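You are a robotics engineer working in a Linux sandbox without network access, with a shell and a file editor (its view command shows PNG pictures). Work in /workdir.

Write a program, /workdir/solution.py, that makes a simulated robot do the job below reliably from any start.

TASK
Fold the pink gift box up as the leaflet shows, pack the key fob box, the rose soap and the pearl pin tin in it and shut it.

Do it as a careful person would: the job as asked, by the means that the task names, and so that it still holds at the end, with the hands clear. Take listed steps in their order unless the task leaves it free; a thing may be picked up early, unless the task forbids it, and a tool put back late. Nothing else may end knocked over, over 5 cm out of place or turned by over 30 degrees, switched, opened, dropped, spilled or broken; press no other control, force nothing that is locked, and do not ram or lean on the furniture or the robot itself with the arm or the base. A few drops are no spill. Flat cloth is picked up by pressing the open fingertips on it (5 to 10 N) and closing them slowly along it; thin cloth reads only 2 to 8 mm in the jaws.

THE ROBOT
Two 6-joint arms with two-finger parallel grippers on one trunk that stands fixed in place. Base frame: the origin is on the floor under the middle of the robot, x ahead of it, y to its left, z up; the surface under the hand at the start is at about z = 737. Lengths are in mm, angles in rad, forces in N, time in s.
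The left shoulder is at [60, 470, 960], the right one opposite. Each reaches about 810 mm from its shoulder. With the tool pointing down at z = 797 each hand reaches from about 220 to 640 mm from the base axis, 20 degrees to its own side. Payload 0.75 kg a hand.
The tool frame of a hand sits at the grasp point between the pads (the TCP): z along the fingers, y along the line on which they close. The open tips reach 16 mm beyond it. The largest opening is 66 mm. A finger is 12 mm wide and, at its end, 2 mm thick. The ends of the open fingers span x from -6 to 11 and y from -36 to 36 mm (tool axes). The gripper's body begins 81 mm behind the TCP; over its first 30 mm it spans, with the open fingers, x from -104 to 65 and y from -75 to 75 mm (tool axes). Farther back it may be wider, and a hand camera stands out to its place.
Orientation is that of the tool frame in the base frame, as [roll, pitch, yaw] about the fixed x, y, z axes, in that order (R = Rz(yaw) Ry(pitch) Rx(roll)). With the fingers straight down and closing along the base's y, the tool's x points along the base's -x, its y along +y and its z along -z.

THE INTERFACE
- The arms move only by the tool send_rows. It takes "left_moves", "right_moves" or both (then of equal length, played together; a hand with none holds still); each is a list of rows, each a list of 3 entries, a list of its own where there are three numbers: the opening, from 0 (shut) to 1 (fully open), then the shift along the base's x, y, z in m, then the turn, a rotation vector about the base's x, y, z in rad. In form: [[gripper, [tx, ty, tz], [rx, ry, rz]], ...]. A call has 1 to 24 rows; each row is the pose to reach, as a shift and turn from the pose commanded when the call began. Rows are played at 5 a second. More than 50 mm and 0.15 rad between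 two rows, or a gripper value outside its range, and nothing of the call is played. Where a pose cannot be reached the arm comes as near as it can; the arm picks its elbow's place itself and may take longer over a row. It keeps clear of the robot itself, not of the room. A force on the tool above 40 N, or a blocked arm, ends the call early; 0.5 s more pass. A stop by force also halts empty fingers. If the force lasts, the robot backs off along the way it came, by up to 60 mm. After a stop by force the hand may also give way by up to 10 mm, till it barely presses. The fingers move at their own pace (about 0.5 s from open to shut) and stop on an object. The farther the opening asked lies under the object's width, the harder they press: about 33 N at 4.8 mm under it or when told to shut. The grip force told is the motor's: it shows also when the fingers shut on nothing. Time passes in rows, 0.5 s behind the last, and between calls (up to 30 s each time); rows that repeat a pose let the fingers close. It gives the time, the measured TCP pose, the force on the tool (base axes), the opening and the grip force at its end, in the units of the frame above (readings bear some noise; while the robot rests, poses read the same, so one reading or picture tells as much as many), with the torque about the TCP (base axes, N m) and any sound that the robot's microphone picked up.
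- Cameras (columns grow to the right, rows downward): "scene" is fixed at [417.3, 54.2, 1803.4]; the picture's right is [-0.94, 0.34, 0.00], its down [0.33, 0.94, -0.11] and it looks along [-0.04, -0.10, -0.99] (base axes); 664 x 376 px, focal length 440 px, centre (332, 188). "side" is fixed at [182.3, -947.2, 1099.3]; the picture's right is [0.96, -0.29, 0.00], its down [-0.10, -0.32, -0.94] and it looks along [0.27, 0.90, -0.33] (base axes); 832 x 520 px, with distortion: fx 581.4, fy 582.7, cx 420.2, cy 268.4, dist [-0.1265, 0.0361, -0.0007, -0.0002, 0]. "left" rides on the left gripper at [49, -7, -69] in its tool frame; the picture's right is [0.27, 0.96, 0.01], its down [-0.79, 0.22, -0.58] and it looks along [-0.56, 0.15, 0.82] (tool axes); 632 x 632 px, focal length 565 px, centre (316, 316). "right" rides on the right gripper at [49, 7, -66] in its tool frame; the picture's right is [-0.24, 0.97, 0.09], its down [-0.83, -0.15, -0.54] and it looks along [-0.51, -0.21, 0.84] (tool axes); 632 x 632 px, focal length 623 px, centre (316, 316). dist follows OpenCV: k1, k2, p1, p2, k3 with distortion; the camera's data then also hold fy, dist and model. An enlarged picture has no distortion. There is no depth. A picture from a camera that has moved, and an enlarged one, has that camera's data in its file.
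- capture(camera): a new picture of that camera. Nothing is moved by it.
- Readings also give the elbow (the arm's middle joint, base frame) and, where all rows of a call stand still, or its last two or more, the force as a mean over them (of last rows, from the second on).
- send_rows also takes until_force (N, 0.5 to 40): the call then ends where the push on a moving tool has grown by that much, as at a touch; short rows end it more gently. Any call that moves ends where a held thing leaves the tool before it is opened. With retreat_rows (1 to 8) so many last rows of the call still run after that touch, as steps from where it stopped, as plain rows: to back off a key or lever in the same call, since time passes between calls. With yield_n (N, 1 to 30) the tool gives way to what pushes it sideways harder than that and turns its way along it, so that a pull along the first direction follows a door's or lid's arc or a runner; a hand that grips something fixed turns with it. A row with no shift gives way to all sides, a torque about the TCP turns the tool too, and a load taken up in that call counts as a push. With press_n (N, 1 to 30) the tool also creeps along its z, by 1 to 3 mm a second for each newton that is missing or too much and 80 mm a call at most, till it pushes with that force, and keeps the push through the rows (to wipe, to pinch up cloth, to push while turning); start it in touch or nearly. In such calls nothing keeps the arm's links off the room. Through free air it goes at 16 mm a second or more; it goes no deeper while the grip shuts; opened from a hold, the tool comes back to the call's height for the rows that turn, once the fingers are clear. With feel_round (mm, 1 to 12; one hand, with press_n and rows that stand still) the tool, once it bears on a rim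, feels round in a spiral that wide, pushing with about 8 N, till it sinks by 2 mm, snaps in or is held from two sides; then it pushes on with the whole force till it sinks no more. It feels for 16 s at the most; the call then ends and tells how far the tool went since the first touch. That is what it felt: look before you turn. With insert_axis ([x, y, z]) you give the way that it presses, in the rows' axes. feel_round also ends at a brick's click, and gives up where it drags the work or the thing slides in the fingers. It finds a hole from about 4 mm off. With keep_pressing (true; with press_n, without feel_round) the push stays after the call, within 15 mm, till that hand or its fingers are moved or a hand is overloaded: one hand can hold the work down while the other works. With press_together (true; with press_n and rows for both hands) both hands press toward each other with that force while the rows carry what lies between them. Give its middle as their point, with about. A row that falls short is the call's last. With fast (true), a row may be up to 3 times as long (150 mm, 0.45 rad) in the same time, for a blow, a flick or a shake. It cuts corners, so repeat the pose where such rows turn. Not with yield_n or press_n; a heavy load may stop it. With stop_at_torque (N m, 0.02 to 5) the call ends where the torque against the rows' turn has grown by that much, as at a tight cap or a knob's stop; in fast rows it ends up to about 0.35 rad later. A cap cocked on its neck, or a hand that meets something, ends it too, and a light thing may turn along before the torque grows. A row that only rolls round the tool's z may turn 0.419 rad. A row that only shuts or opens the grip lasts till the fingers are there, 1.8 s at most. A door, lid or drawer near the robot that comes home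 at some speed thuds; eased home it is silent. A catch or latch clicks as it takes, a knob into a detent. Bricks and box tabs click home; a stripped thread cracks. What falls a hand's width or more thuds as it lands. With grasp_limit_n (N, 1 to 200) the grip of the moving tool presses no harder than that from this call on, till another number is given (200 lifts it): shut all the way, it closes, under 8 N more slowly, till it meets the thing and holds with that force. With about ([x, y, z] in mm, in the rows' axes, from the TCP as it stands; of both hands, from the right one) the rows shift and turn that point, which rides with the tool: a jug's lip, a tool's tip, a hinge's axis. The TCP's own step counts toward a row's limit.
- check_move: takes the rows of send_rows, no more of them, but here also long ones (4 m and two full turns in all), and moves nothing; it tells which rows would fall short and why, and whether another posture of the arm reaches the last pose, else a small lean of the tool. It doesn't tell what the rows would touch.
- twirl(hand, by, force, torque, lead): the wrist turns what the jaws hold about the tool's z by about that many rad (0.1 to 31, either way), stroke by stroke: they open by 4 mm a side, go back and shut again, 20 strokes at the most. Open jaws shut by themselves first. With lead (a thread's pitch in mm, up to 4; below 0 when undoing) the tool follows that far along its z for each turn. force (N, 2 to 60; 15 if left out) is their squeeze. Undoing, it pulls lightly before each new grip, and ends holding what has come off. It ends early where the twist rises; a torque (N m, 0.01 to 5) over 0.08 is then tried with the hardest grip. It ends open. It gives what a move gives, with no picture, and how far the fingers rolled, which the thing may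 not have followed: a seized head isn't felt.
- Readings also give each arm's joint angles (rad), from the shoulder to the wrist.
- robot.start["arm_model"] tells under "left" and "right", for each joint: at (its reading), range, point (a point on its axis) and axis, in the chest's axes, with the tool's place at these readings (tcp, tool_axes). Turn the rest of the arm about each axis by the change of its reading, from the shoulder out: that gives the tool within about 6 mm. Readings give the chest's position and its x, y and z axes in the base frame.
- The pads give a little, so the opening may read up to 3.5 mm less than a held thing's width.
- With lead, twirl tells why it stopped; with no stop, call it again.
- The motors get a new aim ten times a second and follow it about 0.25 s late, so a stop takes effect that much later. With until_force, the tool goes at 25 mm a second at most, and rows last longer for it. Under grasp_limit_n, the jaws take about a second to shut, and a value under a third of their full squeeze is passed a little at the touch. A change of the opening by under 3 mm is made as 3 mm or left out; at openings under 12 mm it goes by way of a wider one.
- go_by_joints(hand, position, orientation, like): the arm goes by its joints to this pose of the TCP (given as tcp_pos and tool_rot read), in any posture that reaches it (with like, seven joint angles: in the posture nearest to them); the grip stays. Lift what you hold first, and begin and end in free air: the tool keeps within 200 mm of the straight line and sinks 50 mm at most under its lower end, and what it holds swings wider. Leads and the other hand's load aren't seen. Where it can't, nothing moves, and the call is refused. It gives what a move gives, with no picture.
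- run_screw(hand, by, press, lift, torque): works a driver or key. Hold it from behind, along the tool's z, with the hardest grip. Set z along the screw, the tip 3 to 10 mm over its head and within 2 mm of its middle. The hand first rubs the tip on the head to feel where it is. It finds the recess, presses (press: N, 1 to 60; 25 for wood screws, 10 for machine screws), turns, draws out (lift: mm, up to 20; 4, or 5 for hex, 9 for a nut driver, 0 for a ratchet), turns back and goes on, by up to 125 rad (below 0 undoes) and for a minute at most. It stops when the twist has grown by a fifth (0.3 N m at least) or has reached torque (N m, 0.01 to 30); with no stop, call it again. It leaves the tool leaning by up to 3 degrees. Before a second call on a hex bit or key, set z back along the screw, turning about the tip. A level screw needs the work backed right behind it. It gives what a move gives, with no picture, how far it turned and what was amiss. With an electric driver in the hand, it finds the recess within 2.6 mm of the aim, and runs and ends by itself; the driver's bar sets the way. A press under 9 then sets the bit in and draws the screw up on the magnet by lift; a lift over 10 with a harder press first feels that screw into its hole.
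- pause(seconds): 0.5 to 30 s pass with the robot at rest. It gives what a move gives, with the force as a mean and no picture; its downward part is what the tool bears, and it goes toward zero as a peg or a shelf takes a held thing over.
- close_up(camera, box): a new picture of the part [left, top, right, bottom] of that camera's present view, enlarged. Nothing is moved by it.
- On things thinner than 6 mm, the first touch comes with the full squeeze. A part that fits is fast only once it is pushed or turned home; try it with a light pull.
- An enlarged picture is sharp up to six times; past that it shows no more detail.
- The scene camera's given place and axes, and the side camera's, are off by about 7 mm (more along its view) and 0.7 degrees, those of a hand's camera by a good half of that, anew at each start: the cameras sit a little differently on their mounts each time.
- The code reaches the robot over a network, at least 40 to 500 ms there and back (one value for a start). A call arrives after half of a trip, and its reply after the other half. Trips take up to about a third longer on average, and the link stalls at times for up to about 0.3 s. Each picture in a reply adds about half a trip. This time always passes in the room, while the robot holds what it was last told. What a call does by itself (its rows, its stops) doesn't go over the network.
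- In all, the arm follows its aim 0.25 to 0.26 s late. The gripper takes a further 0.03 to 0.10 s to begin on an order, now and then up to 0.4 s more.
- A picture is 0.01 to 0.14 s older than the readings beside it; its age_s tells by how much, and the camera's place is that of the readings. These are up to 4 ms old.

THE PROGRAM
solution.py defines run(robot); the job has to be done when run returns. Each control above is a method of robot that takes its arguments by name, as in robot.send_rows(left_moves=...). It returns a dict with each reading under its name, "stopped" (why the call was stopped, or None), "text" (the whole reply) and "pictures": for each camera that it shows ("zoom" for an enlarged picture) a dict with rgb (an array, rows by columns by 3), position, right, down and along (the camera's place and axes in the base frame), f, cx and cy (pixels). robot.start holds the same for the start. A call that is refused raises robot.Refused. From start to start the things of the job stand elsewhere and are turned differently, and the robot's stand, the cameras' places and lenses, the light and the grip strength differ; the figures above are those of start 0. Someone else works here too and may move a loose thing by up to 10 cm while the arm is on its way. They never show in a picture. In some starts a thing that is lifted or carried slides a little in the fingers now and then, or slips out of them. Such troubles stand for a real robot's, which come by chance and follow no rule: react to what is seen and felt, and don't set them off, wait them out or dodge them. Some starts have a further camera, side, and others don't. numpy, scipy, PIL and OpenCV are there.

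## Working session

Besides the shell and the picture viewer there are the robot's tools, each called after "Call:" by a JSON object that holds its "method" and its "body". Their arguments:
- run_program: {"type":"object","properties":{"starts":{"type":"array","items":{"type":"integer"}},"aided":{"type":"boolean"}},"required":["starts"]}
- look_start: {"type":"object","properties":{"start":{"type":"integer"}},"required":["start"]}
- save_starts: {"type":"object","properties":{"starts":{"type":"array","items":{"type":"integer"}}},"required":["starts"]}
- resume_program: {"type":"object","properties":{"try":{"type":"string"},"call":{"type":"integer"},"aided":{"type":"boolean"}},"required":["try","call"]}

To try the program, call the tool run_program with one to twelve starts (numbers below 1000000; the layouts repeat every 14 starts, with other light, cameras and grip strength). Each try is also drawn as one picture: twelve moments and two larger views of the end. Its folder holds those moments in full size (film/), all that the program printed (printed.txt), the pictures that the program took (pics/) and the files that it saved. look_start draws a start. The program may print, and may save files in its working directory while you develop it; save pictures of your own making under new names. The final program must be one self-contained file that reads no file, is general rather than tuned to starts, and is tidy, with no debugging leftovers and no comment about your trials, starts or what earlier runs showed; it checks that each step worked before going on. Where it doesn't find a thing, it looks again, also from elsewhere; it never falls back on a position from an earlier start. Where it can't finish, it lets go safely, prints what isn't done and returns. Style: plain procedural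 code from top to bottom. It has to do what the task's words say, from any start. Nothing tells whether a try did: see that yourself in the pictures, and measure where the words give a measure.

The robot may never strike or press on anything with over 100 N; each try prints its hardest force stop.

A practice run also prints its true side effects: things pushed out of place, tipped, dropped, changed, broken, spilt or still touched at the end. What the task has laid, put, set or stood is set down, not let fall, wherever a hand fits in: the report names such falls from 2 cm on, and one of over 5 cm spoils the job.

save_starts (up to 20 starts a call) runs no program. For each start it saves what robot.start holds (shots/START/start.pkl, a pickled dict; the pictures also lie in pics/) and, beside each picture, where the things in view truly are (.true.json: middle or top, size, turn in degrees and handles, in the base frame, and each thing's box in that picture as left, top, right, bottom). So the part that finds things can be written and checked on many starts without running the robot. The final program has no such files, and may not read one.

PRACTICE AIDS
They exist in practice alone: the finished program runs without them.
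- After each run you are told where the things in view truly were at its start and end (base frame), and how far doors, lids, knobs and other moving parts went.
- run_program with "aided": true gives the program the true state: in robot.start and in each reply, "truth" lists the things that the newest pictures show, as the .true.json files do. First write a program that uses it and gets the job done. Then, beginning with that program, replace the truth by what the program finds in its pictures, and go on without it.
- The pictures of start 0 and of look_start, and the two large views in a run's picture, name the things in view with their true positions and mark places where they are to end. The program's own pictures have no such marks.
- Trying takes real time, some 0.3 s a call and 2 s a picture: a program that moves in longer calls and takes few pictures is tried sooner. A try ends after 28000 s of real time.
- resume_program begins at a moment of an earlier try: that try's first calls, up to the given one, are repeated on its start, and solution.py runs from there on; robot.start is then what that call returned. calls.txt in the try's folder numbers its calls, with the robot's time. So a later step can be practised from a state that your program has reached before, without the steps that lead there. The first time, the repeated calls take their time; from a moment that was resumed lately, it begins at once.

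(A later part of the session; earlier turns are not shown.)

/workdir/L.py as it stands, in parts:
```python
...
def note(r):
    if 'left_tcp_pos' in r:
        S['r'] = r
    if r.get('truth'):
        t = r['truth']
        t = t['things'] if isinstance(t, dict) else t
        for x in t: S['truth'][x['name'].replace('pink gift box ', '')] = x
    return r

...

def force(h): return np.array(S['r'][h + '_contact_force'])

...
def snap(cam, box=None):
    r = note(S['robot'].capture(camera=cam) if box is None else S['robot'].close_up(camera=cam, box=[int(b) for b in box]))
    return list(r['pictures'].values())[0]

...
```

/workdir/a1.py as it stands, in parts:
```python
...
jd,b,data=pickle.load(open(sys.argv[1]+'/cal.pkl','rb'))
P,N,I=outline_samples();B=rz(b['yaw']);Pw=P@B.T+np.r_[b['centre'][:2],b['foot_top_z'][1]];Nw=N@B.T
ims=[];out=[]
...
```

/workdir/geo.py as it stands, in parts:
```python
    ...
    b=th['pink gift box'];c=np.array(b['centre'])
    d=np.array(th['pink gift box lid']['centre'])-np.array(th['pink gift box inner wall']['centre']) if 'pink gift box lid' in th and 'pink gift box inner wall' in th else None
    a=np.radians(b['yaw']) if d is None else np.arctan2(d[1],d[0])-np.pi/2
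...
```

```bash
cd /workdir; cat > src/a_head.py <<'E'
"""Fold the pink mailer box, pack the three gifts and shut it."""
import cv2
import numpy as np
from scipy.optimize import least_squares
from scipy.spatial.transform import Rotation

HANDS = ('left', 'right')
OTHER = {'left': 'right', 'right': 'left'}
X, Y, Z = np.eye(3)

# What the program knows at the moment: readings, commands, calibration, box.
S = {}


# ---------------------------------------------------------------- geometry

def unit(v):
    return np.asarray(v, float) / np.linalg.norm(v)


def rot(v):
    return cv2.Rodrigues(np.asarray(v, float))[0]


def rvec(R):
    return Rotation.from_matrix(R).as_rotvec()


def turn(axis, degrees):
    return rot(np.radians(degrees) * np.asarray(axis, float))


def cross(a, b):
    return np.array([a[1] * b[2] - a[2] * b[1], a[2] * b[0] - a[0] * b[2], a[0] * b[1] - a[1] * b[0]])


def frame(z, x):
    """Tool axes with the fingers along z and the tool's x as near to x as can be."""
    z = unit(z)
    x = unit(x - z * (z @ x))
    return np.column_stack([x, cross(z, x), z])


E
cat > src/b_arm.py <<'E'
# ---------------------------------------------------------------- the arms

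MIRROR = {'left': -1.0, 'right': 1.0}
SHOULDER = {'left': np.array([60.0, 470.0, 960.0]), 'right': np.array([60.0, -470.0, 960.0])}
UPPER, BEND, FORE, WRIST = 305.85, 0.1960, 300.0, 199.8
FLANGE = np.array([[0.0, 0.0, 1.0], [0.0, 1.0, 0.0], [-1.0, 0.0, 0.0]])
TIP = np.array([3.0, 0.0, 15.0])  # middle of the fingers' ends, in tool axes
OPENING = 66.0
# How far friction lets each joint trail its command, and how far it sags per N m.
SLACK = np.radians([0.13, 0.72, 0.38, 0.14, 0.18, 0.15])
SAG = np.radians([0.0, 0.125, 0.14, 0.6, 0.28, 2.0])


def fk(h, q):
    """TCP and tool axes for six joint angles."""
    R = rot(MIRROR[h] * q[0] * Z)
    p = SHOULDER[h] + R @ rot((q[1] + BEND) * Y)[:, 2] * UPPER
    R = R @ rot((q[1] + q[2] - np.pi / 2) * Y)
    p = p + R[:, 0] * FORE
    R = R @ rot(MIRROR[h] * q[3] * X) @ rot(q[4] * Y) @ rot(MIRROR[h] * q[5] * X)
    return p + R[:, 0] * WRIST, R @ FLANGE


def ik(h, p, R):
    """Joint angles, elbow up, for a pose of the TCP."""
    m = MIRROR[h]
    w = p - WRIST * R[:, 2] - SHOULDER[h]
    d = np.clip(np.linalg.norm(w), 50, UPPER + FORE - 0.01)
    yaw = np.arctan2(w[1], w[0])
    lean = np.arctan2(np.hypot(w[0], w[1]), w[2]) - np.arccos((UPPER**2 + d**2 - FORE**2) / (2 * UPPER * d)) - BEND
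    elbow = np.pi - np.arccos((UPPER**2 + FORE**2 - d**2) / (2 * UPPER * FORE)) + BEND
    M = (rot(yaw * Z) @ rot((lean + elbow - np.pi / 2) * Y)).T @ R @ FLANGE.T
    return np.array([m * yaw, lean, elbow, m * np.arctan2(M[1, 0], -M[2, 0]),
                     np.arccos(np.clip(M[0, 0], -1, 1)), m * np.arctan2(M[0, 1], M[0, 2])])


def sag(h, q):
    """How far the arm's weight turns each joint past its command."""
    def energy(q):
        p, R = fk(h, q)
        return 9.81e-3 * (1.35 * p[2] - 193.4 * R[2, 2] - 9 * R[2, 0] + 260 * np.cos(q[1] + BEND))
    here = energy(q)
    return SAG * np.array([0.0] + [(here - energy(q + 1e-4 * e)) / 1e-4 for e in np.eye(6)[1:]])


def read_pose(h, reply=None):
    reply = reply or S['reply']
    return np.array(reply[h + '_tcp_pos'], float), Rotation.from_euler('xyz', reply[h + '_tool_rot']).as_matrix()


def tip_pose(h, q):
    """True place of the fingertips, and the tool's axes, at these joint readings."""
    p, R = fk(h, q + S['offset'][h])
    return p + R @ TIP, R


def tip_joints(h, tip, R):
    return ik(h, tip - R @ TIP, R) - S['offset'][h]


def tip_now(h):
    return tip_pose(h, ik(h, *read_pose(h)))[0]


def aim(h):
    """The fingertip pose that the hand was last sent to."""
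    return tip_pose(h, S['aim'][h])


def take_over(h):
    """Make the hand's present pose the one that further moves begin from."""
    q = ik(h, *read_pose(h))
    S['aim'][h], S['drag'][h], S['bias'][h] = q, np.zeros(6), np.zeros(6)
    S['command'][h] = fk(h, q - 0.5 * sag(h, q))


def begin(robot):
    S.clear()
    S.update(robot=robot, reply=robot.start, aim={}, drag={}, bias={}, command={}, mount={}, fingers={},
             offset={h: np.zeros(6) for h in HANDS}, grip={h: 1.0 for h in HANDS})
    for h in HANDS:
        take_over(h)


def commands(h, path):
    """Poses to command so that the soft joints follow the path of (joints, grip)."""
    out = []
    for q, grip in path:
        S['drag'][h] = np.clip(S['drag'][h] + (q - S['aim'][h]) / 6e-4, -1, 1)
        S['aim'][h], S['grip'][h] = q, grip
        out.append(fk(h, q - sag(h, q) + SLACK * S['drag'][h] - S['bias'][h]) + (grip,))
    return out


def split_long_rows(poses):
    """Put rows in between wherever a step is longer than the robot takes."""
    last = dict(S['command'])
    out = {h: [] for h in poses}
    for row in zip(*poses.values()):
        steps = [(p - last[h][0], rvec(R @ last[h][1].T)) for h, (p, R, _) in zip(poses, row)]
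        n = 1 + int(max(max(np.linalg.norm(d) / 48, np.linalg.norm(w) / 0.145) for d, w in steps))
        for h, (p, R, grip), (d, w) in zip(poses, row, steps):
            out[h] += [(last[h][0] + d * k / n, rot(w * k / n) @ last[h][1], grip) for k in range(1, n + 1)]
            last[h] = p, R
    return out


def drive(paths, free, rest=1, **options):
    """Play paths of (joints, grip). Hands named in free end in the air: their miss is learnt."""
    n = max(len(path) for path in paths.values()) + rest
    poses = split_long_rows({h: commands(h, (path + path[-1:] * n)[:n]) for h, path in paths.items()})
    for i in range(0, len(next(iter(poses.values()))), 20):
        for h in poses:
            p0, R0 = S['command'][h]
            part = poses[h][i:i + 20]
            options[h + '_moves'] = [[float(g), ((p - p0) / 1000).tolist(), rvec(R @ R0.T).tolist()] for p, R, g in part]
            S['command'][h] = part[-1][:2]
        S['reply'] = S['robot'].send_rows(**options)
        if S['reply']['stopped']:
            for h in poses:
                take_over(h)
            raise RuntimeError('a move was stopped: %s' % S['reply']['stopped'])
    for h in free:
        S['bias'][h] = S['bias'][h] + 0.8 * (ik(h, *read_pose(h)) - S['aim'][h])
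        S['aim'][h] = S['aim'][h]


def line(h, points, speed):
    """Path of (joints, grip) along straight lines through (tip, axes, grip); None keeps what is."""
    (p0, R0), grip = aim(h), S['grip'][h]
    path = []
    for point in points:
        p, R, g = (point + (None, None))[:3] if isinstance(point, tuple) else (point, None, None)
        p, R, grip = p0 if p is None else p, R0 if R is None else R, grip if g is None else g
        w = rvec(R @ R0.T)
        n = 1 + int(max(np.linalg.norm(p - p0) * 5 / speed, np.linalg.norm(w) / 0.13))
        path += [(tip_joints(h, p0 + (p - p0) * k / n, rot(w * k / n) @ R0), grip) for k in range(1, n + 1)]
        p0, R0 = p, R
    return path


def move(h, *points, speed=160):
    """Move a hand through the air."""
    drive({h: line(h, points, speed)}, free=[h], rest=2)


def push(h, *points, speed=50, **options):
    """Move a hand that is, or comes, in touch with something."""
    drive({h: line(h, points, speed)}, free=[], **options)


def swing(goals, grip=None):
    """Take hands by their joints to poses (tip, axes) in the free air."""
    paths = {}
    for h, (tip, R) in goals.items():
        q0, q1 = S['aim'][h], tip_joints(h, tip, R)
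        n = 2 + int(max(np.linalg.norm(tip - aim(h)[0]) / 38, np.abs(q1 - q0).max() / 0.12))
        paths[h] = [(q0 + (q1 - q0) * k / n, S['grip'][h] if grip is None else grip) for k in range(1, n + 1)]
    drive(paths, free=list(goals), rest=3)


def heading(h, p):
    """Level direction from a shoulder to a point."""
    return unit((p - SHOULDER[h]) * [1, 1, 0])


def park(*hands):
    """Take hands up and aside, out of the scene camera's view of the work."""
    places = {h: SHOULDER[h] + [230, -150 * MIRROR[h], 90] for h in hands}
    swing({h: (p, frame(-Z, -heading(h, p))) for h, p in places.items()})


def strain(h, tip, R):
    """0 for a pose that the arm takes with ease, over 1 for one that it should not be sent to."""
    q = np.degrees(tip_joints(h, tip, R))
    return max(0, (75 - q[2]) / 40, (q[2] - 150) / 18, (q[1] - 48) / 19, (40 - q[4]) / 24, (q[4] - 105) / 16,
               (abs(q[3]) - 90) / 50, (abs(q[5]) - 145) / 24)


E
cat > src/c_see.py <<'E'
# ---------------------------------------------------------------- pictures

def view_of(reply, name):
    """A reply's picture with its camera; a hand's camera also in the tool's axes."""
    pic = reply['pictures'][name]
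    axes = Rotation.from_matrix(np.column_stack([pic['right'], pic['down'], pic['along']])).as_matrix()
    rgb = cv2.GaussianBlur(np.asarray(pic['rgb'], np.float32), (0, 0), 0.9)
    return dict(rgb=rgb, place=np.array(pic['position'], float), axes=axes, f=pic['f'],
                centre=np.array([pic['cx'], pic['cy']]) - 0.5, hidden=np.zeros(rgb.shape[:2], np.float32))


def shifted(view, change):
    """The view from a camera moved by change[:3] (mm) and turned by change[3:] (degrees)."""
    return dict(view, place=view['place'] + change[:3], axes=rot(np.radians(change[3:])) @ view['axes'])


def scene_view(points=None):
    """A picture by the scene camera, enlarged on these points if there are any."""
    if points is None:
        view = view_of(S['robot'].capture(camera='scene'), 'scene')
    else:
        whole = shifted(view_of(S['robot'].start, 'scene'), S['scene']) if 'whole' not in S else shifted(S['whole'], S['scene'])
        size = np.array(whole['rgb'].shape[1::-1])
        uv = project(whole, np.asarray(points))
        half = np.minimum(size * np.max((np.ptp(uv, axis=0) + 16) / size) / 2, size / 2)
        middle = np.clip((uv.min(0) + uv.max(0)) / 2, half, size - half)
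        box = np.r_[middle - half, middle + half].round().astype(int).tolist()
        view = view_of(S['robot'].close_up(camera='scene', box=box), 'zoom')
    return shifted(view, S['scene'])


def hand_view(h):
    """A picture by a hand's camera, placed where the calibration says."""
    view = view_of(S['robot'].capture(camera=h), h)
    p, R = read_pose(h)
    place, axes = S['mount'].setdefault(h, (R.T @ (view['place'] - p), R.T @ view['axes']))
    q = ik(h, p, R)
    p, R = fk(h, q + S['offset'][h])
    return dict(view, place=p + R @ place, axes=R @ axes, joints=q)


def project(view, points):
    d = (points - view['place']) @ view['axes']
    return d[..., :2] / np.maximum(d[..., 2:], 1) * view['f'] + view['centre']


def sample(image, uv, outside=0):
    uv = np.clip(uv, -9e3, 9e3).astype(np.float32)
    return cv2.remap(image, uv[..., 0], uv[..., 1], cv2.INTER_LINEAR, borderValue=outside)


def from_above(view, corner, shape, step, z):
    """The picture laid on the level z: rows run along the base's x, columns along its y."""
    x, y = np.meshgrid(corner[0] + step * np.arange(shape[0]), corner[1] + step * np.arange(shape[1]), indexing='ij')
    return sample(view['rgb'], project(view, np.dstack([x, y, np.full(x.shape, z)])))


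def pinkness(rgb):
    return (rgb[..., 0] - rgb[..., 1]) / (rgb[..., 0] + rgb[..., 1] + 20)


def find_edges(view, points, along, outward, reach):
    """Where the card's pink ends near each point: (found, pixel, pixel normal)."""
    uv = project(view, points)
    n = (project(view, points + along) - uv)[:, ::-1] * [1, -1]
    n /= np.linalg.norm(n, axis=1, keepdims=True) + 1e-9
    n *= np.sign(np.sum(n * (project(view, points + outward) - uv), 1, keepdims=True))
    steps = np.arange(-reach - 5, reach + 6)
    rays = uv[:, None] + steps[None, :, None] * n[:, None]
    rgb, seen = sample(view['rgb'], rays), sample(view['hidden'], rays, 1) < 0.01
    red = rgb[..., 0]
    fall = -np.gradient(red, axis=1) * 2
    edge = np.zeros_like(seen)
    edge[:, 3:-3] = seen[:, :-6] & seen[:, 6:] & (pinkness(rgb)[:, :-6] > 0.03) & (red[:, 6:] < 0.85 * red[:, :-6])
    score = fall * edge * (1 - 0.5 * np.abs(steps) / steps[-1])
    i, j = np.arange(len(uv)), np.clip(score.argmax(1), 1, len(steps) - 2)
    a, b, c = fall[i, j - 1], fall[i, j], fall[i, j + 1]
    fine = np.clip(0.5 * (a - c) / np.minimum(a - 2 * b + c, -1e-3), -1, 1)
    return score[i, j] > 10, uv + n * (steps[j] + fine)[:, None], n


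E
cat > src/d_cal.py <<'E'
# ---------------------------------------------------------------- the flat blank, and calibration on it

# Half of the blank's outline and one of its slots: x across, y from the inner wall to the lid's flap.
OUTLINE = [(0, -192.5), (29.3, -192.5), (33, -195.5), (62.5, -195.5), (66, -192.5), (80.7, -192.5), (83.7, -141),
           (83.7, -135.5), (88, -135.5), (88, -84), (90, -84), (90, -138.3), (127.5, -138.3), (137.5, -119),
           (137.5, -79.5), (139.5, -79.5), (139.5, 79.5), (137.5, 79.5), (137.5, 119), (127.5, 138.3), (90, 138.3),
           (90, 79.5), (86.5, 79.5), (86.5, 136), (83, 136), (83, 141.5), (91, 143.5), (100, 149), (109, 159),
           (118, 173), (127, 190.5), (127, 264), (83, 282), (83, 288.5), (77.5, 288.5), (66, 333.5), (0, 333.5)]
SLOT = [(29.5, -78), (29.5, -73), (66, -73), (66, -78), (29.5, -78)]
BLANK = np.array(OUTLINE + [(-x, y) for x, y in OUTLINE[::-1]])
CARD = 3.0


def at(x, y, z=0.0, pose=None):
    """A point given in the box's axes (z from the table up), in the base frame."""
    pose = S['pose'] if pose is None else pose
    return pose[:3] + np.stack(np.broadcast_arrays(x, y, z), -1) @ turn(Z, pose[3]).T


def way(x, y, z=0.0):
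    """A direction given in the box's axes, in the base frame."""
    return turn(Z, S['pose'][3]) @ [x, y, z]


def blank_edges(pose):
    """Points on the upper rim of the flat blank, with the directions along it and outward."""
    rows = []
    for chain in (np.array(OUTLINE), np.array(SLOT)):
        for a, b in zip(chain[:-1], chain[1:]):
            n, d = int(np.linalg.norm(b - a) / 4), unit(b - a)
            rows += [[a + (b - a) * (k + 0.5) / n, d, [d[1], -d[0]]] for k in range(n)]
    rows = np.concatenate([rows, np.array(rows) * [-1, 1]])
    rows = np.dstack([rows, np.zeros(rows.shape[:2])]) @ turn(Z, pose[3]).T
    return rows[:, 0] + pose[:3] + CARD * Z, rows[:, 1], rows[:, 2]


def fit_camera(view, pose, reaches, doubt):
    """The change of a camera that lays the blank's rim on the picture, and how many points then fit."""
    points, along, outward = blank_edges(pose)
    change, fitting = np.zeros(6), 0
    for reach in reaches:
        found, uv, n = find_edges(shifted(view, change), points, along, outward, reach)

        def misses(c):
            miss = np.sum((project(shifted(view, c), points[found]) - uv[found]) * n[found], 1) * 6 / reach
            return np.r_[np.sign(miss) * np.sqrt(np.log1p(miss**2)), c / doubt]
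        result = least_squares(misses, change, max_nfev=25)
        change, fitting = result.x, np.sum(np.abs(result.fun[:-6]) < 1)
    return change, fitting if fitting > 0.85 * found.sum() else 0


def find_blank(table):
    """Pose (x, y, z, yaw in degrees) of the flat blank as the scene camera has it."""
    step, corner = 5, np.array([-100, -750])
    pink = pinkness(from_above(scene_view(), corner, (230, 290), step, table))
    pink = np.clip(pink / 0.06, -0.5, 1).astype(np.float32)
    best = (0, None)
    for yaw in range(0, 360, 3):
        shape = at(*(BLANK - [0, 70]).T, pose=np.array([0, 0, 0, yaw]))[:, 1::-1] / step + 62
        inside = cv2.fillPoly(np.zeros((125, 125), np.float32), [shape.round().astype(np.int32)], 1)
        match = cv2.matchTemplate(pink, 2 * inside - cv2.dilate(inside, np.ones((9, 9))), cv2.TM_CCORR) / inside.sum()
        if match.max() > best[0]:
            middle = corner + (np.array(np.unravel_index(match.argmax(), match.shape)) + 62) * step
            best = (match.max(), np.r_[at(0, -70, pose=np.r_[middle, table, yaw]), yaw])
    if best[0] < 0.55:
        raise RuntimeError('the flat box is not to be seen')
    pose = best[1]
    view = scene_view(at(*BLANK.T, pose=pose))
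    for reach in (14, 8, 4):
        found, uv, n = find_edges(view, *blank_edges(pose), reach)
        flat = (blank_edges(pose)[0][found] - pose[:3]) @ turn(Z, pose[3])

        def misses(p):
            return np.sum((project(view, at(*flat.T, pose=np.insert(p, 2, table))) - uv[found]) * n[found], 1)
        pose = np.insert(least_squares(misses, np.delete(pose, 2), loss='cauchy', f_scale=reach / 4).x, 2, table)
    return pose, view


def calibration_poses(h):
    """Poses, leaning and rolled in various ways, from which a hand's camera looks at the blank."""
    view = view_of(S['robot'].start, h)
    p, R = read_pose(h, S['robot'].start)
    place, look = R.T @ (view['place'] - p), R.T @ view['axes'] @ unit([0, -0.22, 1])
    end = min((-100, 130), key=lambda y: np.linalg.norm(at(0, y) - SHOULDER[h]))
    poses = []
    for ahead, aside, roll in ((0.1, 0, 0), (0.6, 0.4, 50), (0.1, -0.4, 70), (0.7, -0.1, 0), (0.1, 0.4, -50), (0.5, -0.4, -70)):
        choices = []
        for x in (-60, 0, 60):
            for y in (0.6 * end, end, 1.4 * end):
                out = heading(h, at(x, y))
                R = frame(ahead * out + aside * cross(Z, out) - Z, turn(Z, roll) @ -out)
                tip = at(x, y) - R @ (look * 270 + place - TIP)
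                tip[2] = max(tip[2], S['pose'][2] + 110)
                off_blank = max(0, abs((tip - at(0, 0)) @ way(1, 0)) - 60) / 100
                choices.append((strain(h, tip, R) + off_blank + max(0, 330 - tip[0]) / 70 + abs(y - end) / 300, tip, R))
        cost, tip, R = min(choices, key=lambda c: c[0])
        if strain(h, tip, R) < 1 and tip[0] > 260:
            poses.append((tip, R))
    return poses


def finger_corners(h, views):
    """Pixels of the open fingers' foremost corners, with their places in the tool's axes."""
    brightest = np.max([v['rgb'].max(2) for v in views], 0)
    dark = cv2.morphologyEx((brightest < 0.55 * np.median(brightest[:150])).astype(np.uint8), cv2.MORPH_OPEN, np.ones((3, 3)))
    S['fingers'][h] = cv2.dilate(dark, np.ones((11, 11))).astype(np.float32)
    mounted = dict(views[0], place=S['mount'][h][0], axes=S['mount'][h][1])
    pixels = np.argwhere(dark)[:, ::-1]
    pairs = []
    for side in (-1, 1):
        corner = TIP + [5, side * (OPENING / 2 + 0.4), 0]
        uv = project(mounted, corner)
        onward = sum(unit(uv - project(mounted, corner + d)) for d in ([-1, 0, 0], [0.15, 0.6 * side, -1]))
        near = pixels[np.linalg.norm(pixels - uv, axis=1) < 110]
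        if len(near) > 200:
            found = near[np.argsort(near @ onward)[-3:]].mean(0)
            if np.all(np.abs(found - mounted['centre']) < mounted['centre'] - 6):
                pairs.append((corner, found))
    return pairs


def calibrate(pose, scene):
    """Look at the blank with both hands, and find the errors of the joints and of all cameras."""
    sights, corners = {}, {}
    for h in HANDS:
        views = []
        for tip, R in calibration_poses(h):
            swing({h: (tip, R)}, grip=1.0)
            views.append(hand_view(h))
        park(h)
        corners[h], sights[h] = finger_corners(h, views), []
        for view in views:
            view['hidden'] = S['fingers'][h]
            fits = [fit_camera(view, pose, reaches + (18, 10, 6, 4), np.repeat([12, 3], 3)) for reaches in ((100, 70, 50, 30), (60, 30))]
            change, fitting = max(fits, key=lambda f: f[1])
            if fitting > 60:
                sights[h].append(shifted(view, change))
        if len(sights[h]) < 3:
            raise RuntimeError('the %s hand does not see the flat box well' % h)

    def unpack(v):
        arms = dict(zip(HANDS, v[4:].reshape(2, 12)))
        mounts = {h: (S['mount'][h][0] + a[6:9], rot(np.radians(a[9:])) @ S['mount'][h][1]) for h, a in arms.items()}
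        return pose + v[:4], {h: np.radians(a[:6]) for h, a in arms.items()}, mounts

    def misses(v):
        true_pose, offsets, mounts = unpack(v)
        spin = turn(Z, v[3])
        out = [v / np.r_[12, 12, 5, 0.8, np.tile([1.8, 1.2, 1.2, 2.5, 2, 2.5, 5, 5, 5, 0.4, 0.4, 0.4], 2)]]
        for h in HANDS:
            place, axes = mounts[h]
            for view in sights[h]:
                p, R = fk(h, view['joints'] + offsets[h])
                seen = spin @ view['axes'] @ axes.T
                out.append(true_pose[:3] + spin @ (view['place'] - pose[:3]) - seen @ place - p)
                out.append(np.degrees(rvec(seen @ R.T)) / 0.4)
            for corner, uv in corners[h]:
                out.append((project(dict(sights[h][0], place=place, axes=axes), corner) - uv) / 2.5)
        return np.concatenate(out)
    result = least_squares(misses, np.zeros(28), loss='soft_l1', f_scale=2)
    S['pose'], S['offset'], S['mount'] = unpack(result.x)
    S['debug'] = result.x, result.fun[28:], {h: (len(sights[h]), len(corners[h])) for h in HANDS}  # DEV
    spin = turn(Z, result.x[3])
    moved = np.r_[S['pose'][:3] + spin @ (scene['place'] - pose[:3]) - scene['place'], 0, 0, result.x[3]]
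    points = blank_edges(S['pose'])
    found, uv, n = find_edges(shifted(scene, moved), *points, 6)

    def scene_misses(c):
        miss = np.sum((project(shifted(scene, c), points[0][found]) - uv[found]) * n[found], 1)
        return np.r_[miss, c / np.repeat([8, 0.7], 3)]
    S['scene'] = S['scene'] + least_squares(scene_misses, moved, loss='soft_l1').x


E
cat > src/z_dev.py <<'E'
# ---------------------------------------------------------------- DEV helpers
import pickle, base64, zlib, re
np.set_printoptions(suppress=True, precision=1, linewidth=170)
T = {}
SHORT = {'left side': 'Ls', 'right side': 'Rs', 'left front ear': 'Lfe', 'right front ear': 'Rfe', 'left back ear': 'Lbe', 'right back ear': 'Rbe',
         'front wall': 'fw', 'wall top': 'top', 'inner wall': 'in', 'back wall': 'bw', 'lid': 'lid', 'left lid wing': 'Lw', 'right lid wing': 'Rw', 'lid flap': 'flap'}


class Spy:
    def __init__(self, robot, n=0):
        self.r = robot; self.n = n; self.start = robot.start; self.Refused = robot.Refused; self.eat(robot.start)
    def eat(self, r):
        if r.get('truth') is not None:
            T['fresh'] = set()
            for x in r['truth']:
                k = x['name'].replace('pink gift box ', ''); T[k] = x; T['fresh'].add(k)
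        for l in r.get('text', '').split('\n'):
            if l and not re.match(r'(time|left_|right_|chest|left joints|right joints)', l) and 'pictures' in r and not r['pictures']: print('   [%d] %s' % (self.n, l[:200]))
    def __getattr__(self, k):
        def f(**kw):
            self.n += 1
            r = getattr(self.r, k)(**kw); self.eat(r); return r
        return f


def true_pose():
    b = T['pink gift box']
    t0, e0 = S['t0'], S['e0']
    sp = turn(Z, e0[3] - t0[3])
    return np.r_[(e0[:3] + sp @ (np.array(b['centre']) - t0[:3]))[:2], e0[2], b['yaw'] + e0[3] - t0[3]]


def local(p):
    return (p - S['pose'][:3]) @ turn(Z, S['pose'][3])


def tr(tag='', *hands):
    s = ''
    if 'pink gift box' in T:
        s = ' '.join('%s%s%d' % (v, '=' if k in T['fresh'] else '~', T[k]['now']) for k, v in SHORT.items() if k in T and abs(T[k]['now']) >= 1)
        if 't0' in S:
            p = true_pose(); s += ' box%s %.0f t%s' % (local(p[:3])[:2].round(0), (p[3] - S['pose'][3] + 180) % 360 - 180, T['pink gift box']['tilt'])
    for h in hands:
        s += ' | %s %s e%s F%s' % (h[0], local(tip_now(h)), local(tip_now(h)) - local(aim(h)[0]), (np.array(S['reply'][h + '_contact_force']) @ turn(Z, S['pose'][3])).round(0))
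    print('[%d]' % S['robot'].n, tag, s)


def save(name):
    d = {k: v for k, v in S.items() if k not in ('robot', 'reply')}
    d['T'] = T; d['n'] = S['robot'].n
    d['reply'] = {k: v for k, v in S['reply'].items() if k != 'pictures'}
    open(name + '.state', 'w').write(base64.b64encode(zlib.compress(pickle.dumps(d))).decode())
    print('SAVED', name, 'call', d['n'])


def restore(robot):
    d = pickle.loads(zlib.decompress(base64.b64decode(STATE)))
    T.update(d.pop('T')); S.update(d); S['robot'] = Spy(robot, d['n'])


def dev_begin(robot):
    robot = Spy(robot)
    begin(robot)
    w = view_of(robot.start, 'scene'); w['rgb'] = np.zeros(w['rgb'].shape, np.uint8); S['whole'] = w
    if 'side' in robot.start['pictures']:
        w = view_of(robot.start, 'side'); w['rgb'] = None; w['hidden'] = None; S['sidecam'] = w
    return robot


def mark_truth():
    if 'pink gift box' in T:
        b = T['pink gift box']
        S['t0'], S['e0'] = np.r_[b['centre'], b['yaw']], S['pose'].copy()
        print('pose', S['pose'], 'true', S['t0'], b['foot_top_z'])


def side(p=None, r=130):
    p = at(0, 0, 40) if p is None else p
    v = S['sidecam']; uv = project(v, p); w = r * v['f'] / np.linalg.norm(p - v['place'])
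    S['robot'].close_up(camera='side', box=[int(max(0, uv[0] - w * 1.6)), int(max(0, uv[1] - w)), int(min(832, uv[0] + w * 1.6)), int(min(520, uv[1] + w))])


def top(p=None, r=130):
    p = at(0, 0, 40) if p is None else p
    scene_view([p + r * d for d in (X, -X, Y, -Y)])


E
cat > mk.sh <<'E'
#!/bin/bash
# usage: mk.sh exp/file.py [state file]
cat src/[a-y]_*.py src/z_dev.py > L.py
cp L.py solution.py
if [ -n "$2" ]; then echo "STATE = '$(cat $2)'" >> solution.py; fi
cat $1 >> solution.py
python3 -m py_compile solution.py
E
chmod +x mk.sh
cat > sheet.py <<'E'
import sys,glob,cv2,numpy as np
# sheet.py RUN [first_call] [cols] [width] [pattern]
run=sorted(glob.glob('runs/'+sys.argv[1]+'*'))[-1]
a=sys.argv[2] if len(sys.argv)>2 else '1'
cols=int(sys.argv[3]) if len(sys.argv)>3 else 3
w=int(sys.argv[4]) if len(sys.argv)>4 else 560
fs=sorted(glob.glob(run+'/pics/*'+(sys.argv[5] if len(sys.argv)>5 else '')+'*.png'),key=lambda f:int(f.split('/')[-1].split('_')[0]))
num=lambda f:int(f.split('/')[-1].split('_')[0])
if ',' in a: fs=[f for f in fs if str(num(f)) in a.split(',')]
elif a.startswith('-'): fs=fs[int(a):]
elif ':' in a: fs=[f for f in fs if int(a.split(':')[0])<=num(f)<=int(a.split(':')[1])]
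else: fs=[f for f in fs if num(f)>=int(a)]
h=int(w*.625);ims=[]
for f in fs:
    im=cv2.imread(f);s=min(w/im.shape[1],h/im.shape[0]);im=cv2.resize(im,None,fx=s,fy=s,interpolation=cv2.INTER_AREA)[:h,:w]
    o=np.zeros((h,w,3),np.uint8);o[:im.shape[0],:im.shape[1]]=im;cv2.putText(o,f.split('/')[-1][:-4],(4,16),0,.55,(0,255,255),2);ims.append(o)
while len(ims)%cols: ims.append(np.zeros((h,w,3),np.uint8))
cv2.imwrite('v/a.png',np.vstack([np.hstack(ims[i:i+cols]) for i in range(0,len(ims),cols)]))
print(run,len(fs))
E
cat > exp/e4.py <<'E'
def run(robot):
    robot = dev_begin(robot)
    S['scene'] = np.zeros(6)
    park(*HANDS)
    S['pose'], view = find_blank(737)
    calibrate(S['pose'], view)
    x, f, n = S.pop('debug'); print(x[:4], x[4:16], x[16:], n, 'scene', S['scene']); print(f)
    mark_truth()
    save('cal')
    for h, y in (('left', -60), ('right', 100)):
        for x, lean, roll in ((0, .5, 0), (50, .2, 80), (-60, .7, -60)):
            p = at(x, y, 3); out = heading(h, p)
            R = frame(lean * out - Z, turn(Z, roll) @ -out)
            swing({h: (p + 100 * Z, R)}, grip=0); tr('up', h)
            move(h, p + 20 * Z); tr('near', h)
            push(h, p - 4 * Z); tr('low %.1f' % (3 + 5 * abs(R[2, 0])), h)
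            push(h, p - 14 * Z); tr('', h)
            move(h, p + 100 * Z)
        park(h)
E
./mk.sh exp/e4.py
```

```text
(no output)
```

Call:
{"method": "run_program", "body": {"starts": [6], "aided": true}}

```text
start 6: the program crashed; ended at 164 s after 68 calls; force stops 1, the hardest at 58 N; side effects: order box back is still touched; picture: runs/006_start6/film.png
truly, at the start (base frame, mm): pink gift box middle [419.0, -78.0, 734.0], turned 161.0 degrees; key fob box middle [519.0, 209.0, 742.0], turned 58.0 degrees; pink gift box inside top [419.0, -79.0, 736.0], turned 161.0 degrees; rose soap middle [421.0, 330.0, 742.0], turned 118.0 degrees; pearl pin tin middle [294.0, 162.0, 742.0], turned 143.0 degrees; pink gift box right side middle [313.0, -40.0, 734.0], turned to -0.0 degrees (shut 90.0, open 0.0); pink gift box right back ear middle [277.0, -141.0, 734.0], turned to 0.0 degrees (shut 90.0, open 0.0); pink gift box right front ear middle [349.0, 61.0, 734.0], turned to -0.0 degrees (shut 90.0, open 0.0); pink gift box back wall middle [383.0, -180.0, 734.0], turned to -0.0 degrees (shut 90.0, open 0.0); pink gift box front wall middle [456.0, 24.0, 734.0], turned to -0.0 degrees (shut 90.0, open 0.0); pink gift box wall top middle [466.0, 53.0, 734.0], turned to -0.0 degrees (shut 90.0, open 0.0); pink gift box inner wall middle [475.0, 80.0, 734.0], turned to -0.0 degrees (shut 90.0, open 0.0); pink gift box left side middle [526.0, -115.0, 734.0], turned to -0.0 degrees (shut 90.0, open 0.0); pink gift box left back ear middle [490.0, -217.0, 734.0], turned to 0.0 degrees (shut 90.0, open 0.0); pink gift box left front ear middle [562.0, -14.0, 734.0], turned to -0.0 degrees (shut 90.0, open 0.0); pink gift box right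 lid wing middle [251.0, -246.0, 734.0], turned to 0.0 degrees (shut 90.0, open 0.0)
truly, at the end (base frame, mm): pink gift box middle [437.0, -79.0, 734.0], turned 159.0 degrees; key fob box middle [519.0, 209.0, 742.0], turned 58.0 degrees; pink gift box inside top [437.0, -81.0, 736.0], turned 159.0 degrees; rose soap middle [421.0, 330.0, 742.0], turned 118.0 degrees; pearl pin tin middle [294.0, 162.0, 742.0], turned 143.0 degrees; pink gift box back wall middle [399.0, -181.0, 734.0], turned to -0.0 degrees (shut 90.0, open 0.0); pink gift box left back ear middle [505.0, -220.0, 734.0], turned to 0.1 degrees (shut 90.0, open 0.0); pink gift box lid middle [363.0, -277.0, 734.0], turned to 0.1 degrees (shut 90.0, open 0.0); pink gift box left lid wing middle [457.0, -316.0, 734.0], turned to 0.0 degrees (shut 90.0, open 0.0); pink gift box right back ear middle [294.0, -140.0, 734.0], turned to 0.1 degrees (shut 90.0, open 0.0); pink gift box left side middle [543.0, -119.0, 734.0], turned to 0.0 degrees (shut 90.0, open 0.0); pink gift box right lid wing middle [266.0, -244.0, 734.0], turned to 0.0 degrees (shut 90.0, open 0.0); pink gift box right side middle [331.0, -39.0, 734.0], turned to 0.0 degrees (shut 90.0, open 0.0); pink gift box lid flap middle [328.0, -369.0, 734.0], turned to -0.0 degrees (shut 90.0, open 0.0); pink gift box front wall middle [476.0, 22.0, 734.0], turned to -0.0 degrees (shut 90.0, open 0.0); pink gift box left front ear middle [581.0, -19.0, 734.0], turned to 0.0 degrees (shut 90.0, open 0.0)
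truly, parts that move: pink gift box right side turns from 90 (shut) to 0 (open) degrees: -0 at the start, -0 to -0 on the way, 0 at the end; pink gift box right back ear turns from 90 (shut) to 0 (open) degrees: 0 at the start, 0 to 0.1 on the way, 0.1 at the end; pink gift box right front ear turns from 90 (shut) to 0 (open) degrees: -0 at the start, -0 to -0 on the way, 0 at the end; pink gift box back wall turns from 90 (shut) to 0 (open) degrees: -0 at the start, -0 to -0 on the way, -0 at the end; pink gift box front wall turns from 90 (shut) to 0 (open) degrees: -0 at the start, -0 to -0 on the way, -0 at the end; pink gift box wall top turns from 90 (shut) to 0 (open) degrees: -0 at the start, -0 to -0 on the way, 0 at the end; pink gift box inner wall turns from 90 (shut) to 0 (open) degrees: -0 at the start, -0 to -0 on the way, -0 at the end; pink gift box left side turns from 90 (shut) to 0 (open) degrees: -0 at the start, -0 to -0 on the way, 0 at the end
6. 15.]
[47] up  box[-10.   6.] -1 t0 | l [-61.8 -64.3 106.1] e[-1.8 -4.3  3.1] F[ 8. -5.  1.]
[48] near  box[-10.   6.] -1 t0 | l [-61.4 -63.2  23.9] e[-1.4 -3.2  0.9] F[ 6. -3.  3.]
[49] low 4.2  box[-10.   7.] -1 t0 | l [-61.2 -59.7   4.6] e[-1.2  0.3  5.6] F[ 9. -5.  6.]
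[50]   box[-14.   9.] -2 t0 | l [-66.2 -57.1   4.3] e[-6.2  2.9 15.3] F[ 9. -5. 12.]
[54] up  box[-14.   9.] -2 t0 | r [ -0.2  99.4 101.6] e[-0.2 -0.6 -1.4] F[-1. -0.  3.]
[55] near  box[-14.   9.] -2 t0 | r [  1.8 101.9  23.5] e[1.8 1.9 0.5] F[-0. -2.  2.]
   [56] right hand out of reach, approached as far as the arm can: row 3 (row 3: the arm can't take that pose from this posture; short by 6.0 mm and 0.0 rad)
[56] low 5.2  box[-14.   9.] -2 t0 | r [ 2.1 99.8  5.5] e[ 2.1 -0.2  6.5] F[2. 4. 2.]
[57]   box[-14.   8.] -2 t0 | r [ 2.8 96.   5.4] e[ 2.8 -4.  16.4] F[-0. -1. 19.]
[59] up  box[-14.   9.] -2 t0 | r [ 45.1 102.2 104.5] e[-4.9  2.2  1.5] F[ 2.  4. -0.]
[60] near  box[-14.   9.] -2 t0 | r [ 50.  101.8  24.1] e[-0.   1.8  1.1] F[-1. -1.  2.]
[61] low 3.2  box[-16.   4.] -2 t0 | r [49.3 98.5  3.6] e[-0.7 -1.5  4.6] F[ 2.  8. 13.]
[62]   box[-18.   0.] -2 t0 | r [47.8 94.5  3.3] e[-2.2 -5.5 14.3] F[ 5. 14. 30.]
[65] up  box[-17.   1.] -2 t0 | r [-59.  102.6 101.5] e[ 1.   2.6 -1.5] F[-1. -3.  1.]
[66] near  box[-17.   1.] -2 t0 | r [-59.7 108.8  23.3] e[0.3 8.8 0.3] F[0. 1. 3.]
[67] low 4.2  box[-17.  -2.] -2 t0 | r [-30.8 101.8   7.8] e[29.2  1.8  8.8] F[ 8. 18. 32.]
   [68] stops so far: 1, the hardest at 58 N
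   [68] stopped in row 2 (right hand): the force on the tool passed its limit at 58 N (the readings are from after the stop); the commanded pose is now the measured one
Traceback (most recent call last):
  File "solution.py", line 580, in run
    push(h, p - 14 * Z); tr('', h)
    ~~~~^^^^^^^^^^^^^^^
  File "solution.py", line 192, in push
    drive({h: line(h, points, speed)}, free=[], **options)
    ~~~~~^^^^^^^^^^^^^^^^^^^^^^^^^^^^^^^^^^^^^^^^^^^^^^^^^
  File "solution.py", line 165, in drive
    raise RuntimeError('a move was stopped: %s' % S['reply']['stopped'])
RuntimeError: a move was stopped: stopped in row 2 (right hand): the force on the tool passed its limit at 58 N (the readings are from after the stop); the commanded pose is now the measured one
```

```bash
cd /workdir; head -24 runs/006_start6/printed.txt
```

```text
[-9.5 10.4 -2.  -0.7] [ 0.7  0.1 -0.4  0.5 -0.4  5.1 -0.5  1.4  2.5  0.1 -0.1  0. ] [-0.6 -0.8  0.7  0.3  1.9 -0.2 -6.1 -1.   5.2 -0.1  0.   0. ] {'left': (6, 2), 'right': (5, 2)} scene [-2.2  7.9 10.6  0.3  0.6 -0.8]
[-0.2  0.1 -0.4 -0.  -0.3  0.1  0.   0.2  0.2 -0.3  0.  -0.4 -0.7  0.1 -0.1 -0.2 -0.2 -0.   0.9 -0.4 -0.  -0.1  0.5 -0.2  0.1  0.6  0.1 -0.4 -0.4 -0.1 -0.  -0.3 -0.
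  0.   0.2  0.3 -0.6 -0.4  0.2  0.8  0.6 -0.4  0.5  0.6  1.4  0.2  0.2 -0.3  0.   0.4 -0.1  0.3  0.1 -0.7 -0.3  0.5  0.6 -0.1 -0.6  1.  -1.8 -1.5 -0.3 -0.3 -0.1  0.2
  2.3  0.6  1.5  0.1  0.2  0.  -0.2  0.2]
pose [414.7 -83.6 735.  159.6] true [419. -78. 734. 161.] [733.0, 736.0]
SAVED cal call 34
[36] up  box[0. 0.] 0 t0 | l [  2.7 -56.6  99.3] e[ 2.7  3.4 -3.7] F[ 7. -4.  1.]
[37] near  box[0. 0.] 0 t0 | l [  2.2 -57.8  25.1] e[2.2 2.2 2.1] F[-2.  1.  2.]
[38] low 5.2  box[-3.  1.] -1 t0 | l [ -1.  -58.8   5.4] e[-1.   1.2  6.4] F[ 8. -4.  9.]
[39]   box[-7.  4.] -1 t0 | l [ -5.  -56.5   5.3] e[-5.   3.5 16.3] F[ 9. -6. 15.]
[41] up  box[-5.  2.] -1 t0 | l [ 48.9 -62.8 103.7] e[-1.1 -2.8  0.7] F[ 7. -4. -1.]
[42] near  box[-5.  2.] -1 t0 | l [ 49.2 -59.   26.4] e[-0.8  1.   3.4] F[-1.  2.  2.]
[43] low 3.2  box[-7.  5.] -1 t0 | l [ 49.6 -58.    2.9] e[-0.4  2.   3.9] F[ 8. -5.  7.]
[44]   box[-10.   7.] -1 t0 | l [ 46.3 -55.9   2.8] e[-3.7  4.1 13.8] F[ 9. -6. 15.]
[47] up  box[-10.   6.] -1 t0 | l [-61.8 -64.3 106.1] e[-1.8 -4.3  3.1] F[ 8. -5.  1.]
[48] near  box[-10.   6.] -1 t0 | l [-61.4 -63.2  23.9] e[-1.4 -3.2  0.9] F[ 6. -3.  3.]
[49] low 4.2  box[-10.   7.] -1 t0 | l [-61.2 -59.7   4.6] e[-1.2  0.3  5.6] F[ 9. -5.  6.]
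[50]   box[-14.   9.] -2 t0 | l [-66.2 -57.1   4.3] e[-6.2  2.9 15.3] F[ 9. -5. 12.]
[54] up  box[-14.   9.] -2 t0 | r [ -0.2  99.4 101.6] e[-0.2 -0.6 -1.4] F[-1. -0.  3.]
[55] near  box[-14.   9.] -2 t0 | r [  1.8 101.9  23.5] e[1.8 1.9 0.5] F[-0. -2.  2.]
   [56] right hand out of reach, approached as far as the arm can: row 3 (row 3: the arm can't take that pose from this posture; short by 6.0 mm and 0.0 rad)
[56] low 5.2  box[-14.   9.] -2 t0 | r [ 2.1 99.8  5.5] e[ 2.1 -0.2  6.5] F[2. 4. 2.]
[57]   box[-14.   8.] -2 t0 | r [ 2.8 96.   5.4] e[ 2.8 -4.  16.4] F[-0. -1. 19.]
[59] up  box[-14.   9.] -2 t0 | r [ 45.1 102.2 104.5] e[-4.9  2.2  1.5] F[ 2.  4. -0.]
```

View /workdir/runs/006_start6/film.png

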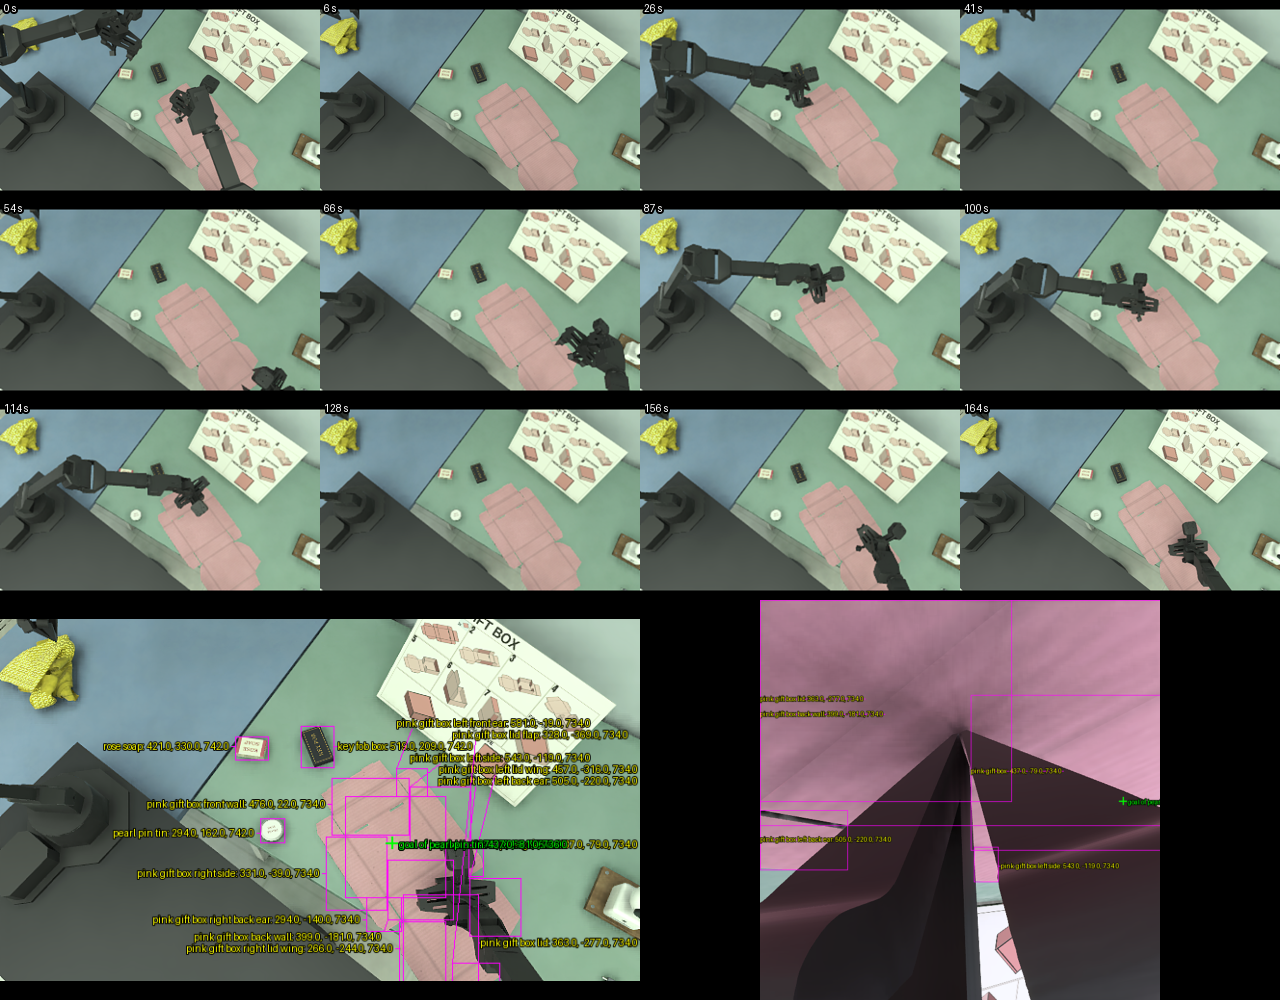

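```bash
cd /workdir; python3 - <<'E'
import re
s=open('src/b_arm.py').read()
s=s.replace('''SAG = np.radians([0.0, 0.125, 0.14, 0.6, 0.28, 2.0])
''','''SAG = np.radians([0.0, 0.125, 0.14, 0.6, 0.28, 2.0])
STIFFNESS = np.array([100.0, 265.0, 227.0, 78.0, 37.0, 10.4])  # N m per rad
''')
s=s.replace('''def tip_joints(h, tip, R):
    return ik(h, tip - R @ TIP, R) - S['offset'][h]
''','''def tip_joints(h, tip, R, force=None):
    """Joint readings for a fingertip pose; with a force, the aim that makes the tips press so there."""
    q = ik(h, tip - R @ TIP, R) - S['offset'][h]
    if force is None or not np.any(force):
        return q
    here = tip_pose(h, q)[0]
    levers = np.array([tip_pose(h, q + 1e-4 * e)[0] - here for e in np.eye(6)]) * 10
    return q + levers @ force / STIFFNESS
''')
a=s.index('def aim(h)');b=s.index('def take_over')
s=s[:a]+'''def aim(h):
    """The fingertip pose that the hand was last sent to."""
    return S['goal'][h][:2]


'''+s[b:]
s=s.replace('''    S['command'][h] = fk(h, q - 0.5 * sag(h, q))
''','''    S['command'][h] = fk(h, q - 0.5 * sag(h, q))
    S['goal'][h] = tip_pose(h, q) + (np.zeros(3),)
''').replace("aim={}, drag","aim={}, goal={}, drag").replace("        S['aim'][h] = S['aim'][h]\n","")
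a=s.index('def line(h');b=s.index('def move(h')
s=s[:a]+'''def to(tip=None, axes=None, grip=None, force=(0, 0, 0)):
    """A way point; what is left out stays as it is, but for the force."""
    return tip, axes, grip, np.array(force, float)


def line(h, points, speed):
    """Path of (joints, grip) along straight lines through way points, or through places of the tips."""
    (p0, R0, f0), grip = S['goal'][h], S['grip'][h]
    path = []
    for point in points:
        p, R, g, f = point if isinstance(point, tuple) else to(point)
        p, R, grip = p0 if p is None else p, R0 if R is None else R, grip if g is None else g
        w = rvec(R @ R0.T)
        n = 1 + int(max(np.linalg.norm(p - p0) * 5 / speed, np.linalg.norm(w) / 0.13, np.linalg.norm(f - f0) / 6))
        for t in np.arange(1, n + 1) / n:
            path.append((tip_joints(h, p0 + (p - p0) * t, rot(w * t) @ R0, f0 + (f - f0) * t), grip))
        p0, R0, f0 = S['goal'][h] = p, R, f
    return path


'''+s[b:]
s=s.replace('''for k in range(1, n + 1)]
    drive(paths, free=list(goals), rest=3)''','''for k in range(1, n + 1)]
        S['goal'][h] = tip, R, np.zeros(3)
    drive(paths, free=list(goals), rest=3)''')
open('src/b_arm.py','w').write(s)
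s=open('src/z_dev.py').read()
s=s.replace("S['robot'] = Spy(robot, d['n'])\n","S['robot'] = Spy(robot, d['n'])\n    S.setdefault('goal', {h: tip_pose(h, S['aim'][h]) + (np.zeros(3),) for h in HANDS})\n")
s+='''def load(path):
    d = pickle.loads(zlib.decompress(base64.b64decode(open(path).read())))
    T.update(d.pop('T')); S.update(d)


def qs(h, p, R):
    print('   q', h, np.degrees(tip_joints(h, p, R)).round(0), 'strain %.2f' % strain(h, p, R))


'''
open('src/z_dev.py','w').write(s)
E
cat > exp/e5.py <<'E'
def run(robot):
    restore(robot)
    # stiffness on the bare table
    h = 'right'
    p = at(-190, 150, 0); R = frame(-Z, -heading(h, p)); qs(h, p, R)
    swing({h: (p + 100 * Z, R)}, grip=0); move(h, p + 15 * Z)
    o = heading(h, p); t = cross(Z, o)
    for f in ([0, 0, -5], [0, 0, -15], [0, 0, -25], [0, 4, -25], [0, 8, -25], [0, 0, -25], [0, -8, -25], [0, 0, -25], [8, 0, -25], [-8, 0, -25]):
        push(h, to(p, force=f[0] * o + f[1] * t + f[2] * Z), rest=3)
        B = np.c_[o, t, Z]
        print(f, np.array(S['reply'][h + '_contact_force']) @ B, (tip_now(h) - p) @ B, np.degrees(S['aim'][h] - ik(h, *read_pose(h))).round(2).tolist())
    move(h, p + 100 * Z)
    # hold
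    h = 'left'; p = at(0, -40, 3); R = frame(.6 * heading(h, p) - Z, -heading(h, p)); qs(h, p, R)
    swing({h: (p + 100 * Z, R)}, grip=1); move(h, p + 15 * Z); push(h, p + 2 * Z, to(force=-15 * Z)); top(); tr('hold', h)
    h = 'right'; R = frame(way(np.tan(np.radians(25)), -.3, -1), way(0, 1)); p = at(-150, 40, 1); qs(h, p, R)
    swing({h: (p + 80 * Z, R)}, grip=0); move(h, p + 15 * Z); tr('near', h)
    push(h, p, to(force=-2 * Z)); tr('down', h); side(at(-130, 40, 20), 60)
    push(h, to(at(-140, 40, 1), force=way(4, 0, -1))); tr('in', h); side(at(-130, 40, 20), 60)
    for a in (10, 20, 40, 60):
        c, s = np.cos(np.radians(a)), np.sin(np.radians(a))
        push(h, to(at(-86.5 - 54 * c, 40, 1.5 + 54 * s), force=way(4 * c, 0, -4 * s))); side(at(-130, 40, 20), 60); tr(a, h)
    push(h, at(-160, 40, 60)); side(at(-130, 40, 20), 60); tr('off', h)
E
./mk.sh exp/e5.py runs/006_start6/cal.state
```

```text
(no output)
```

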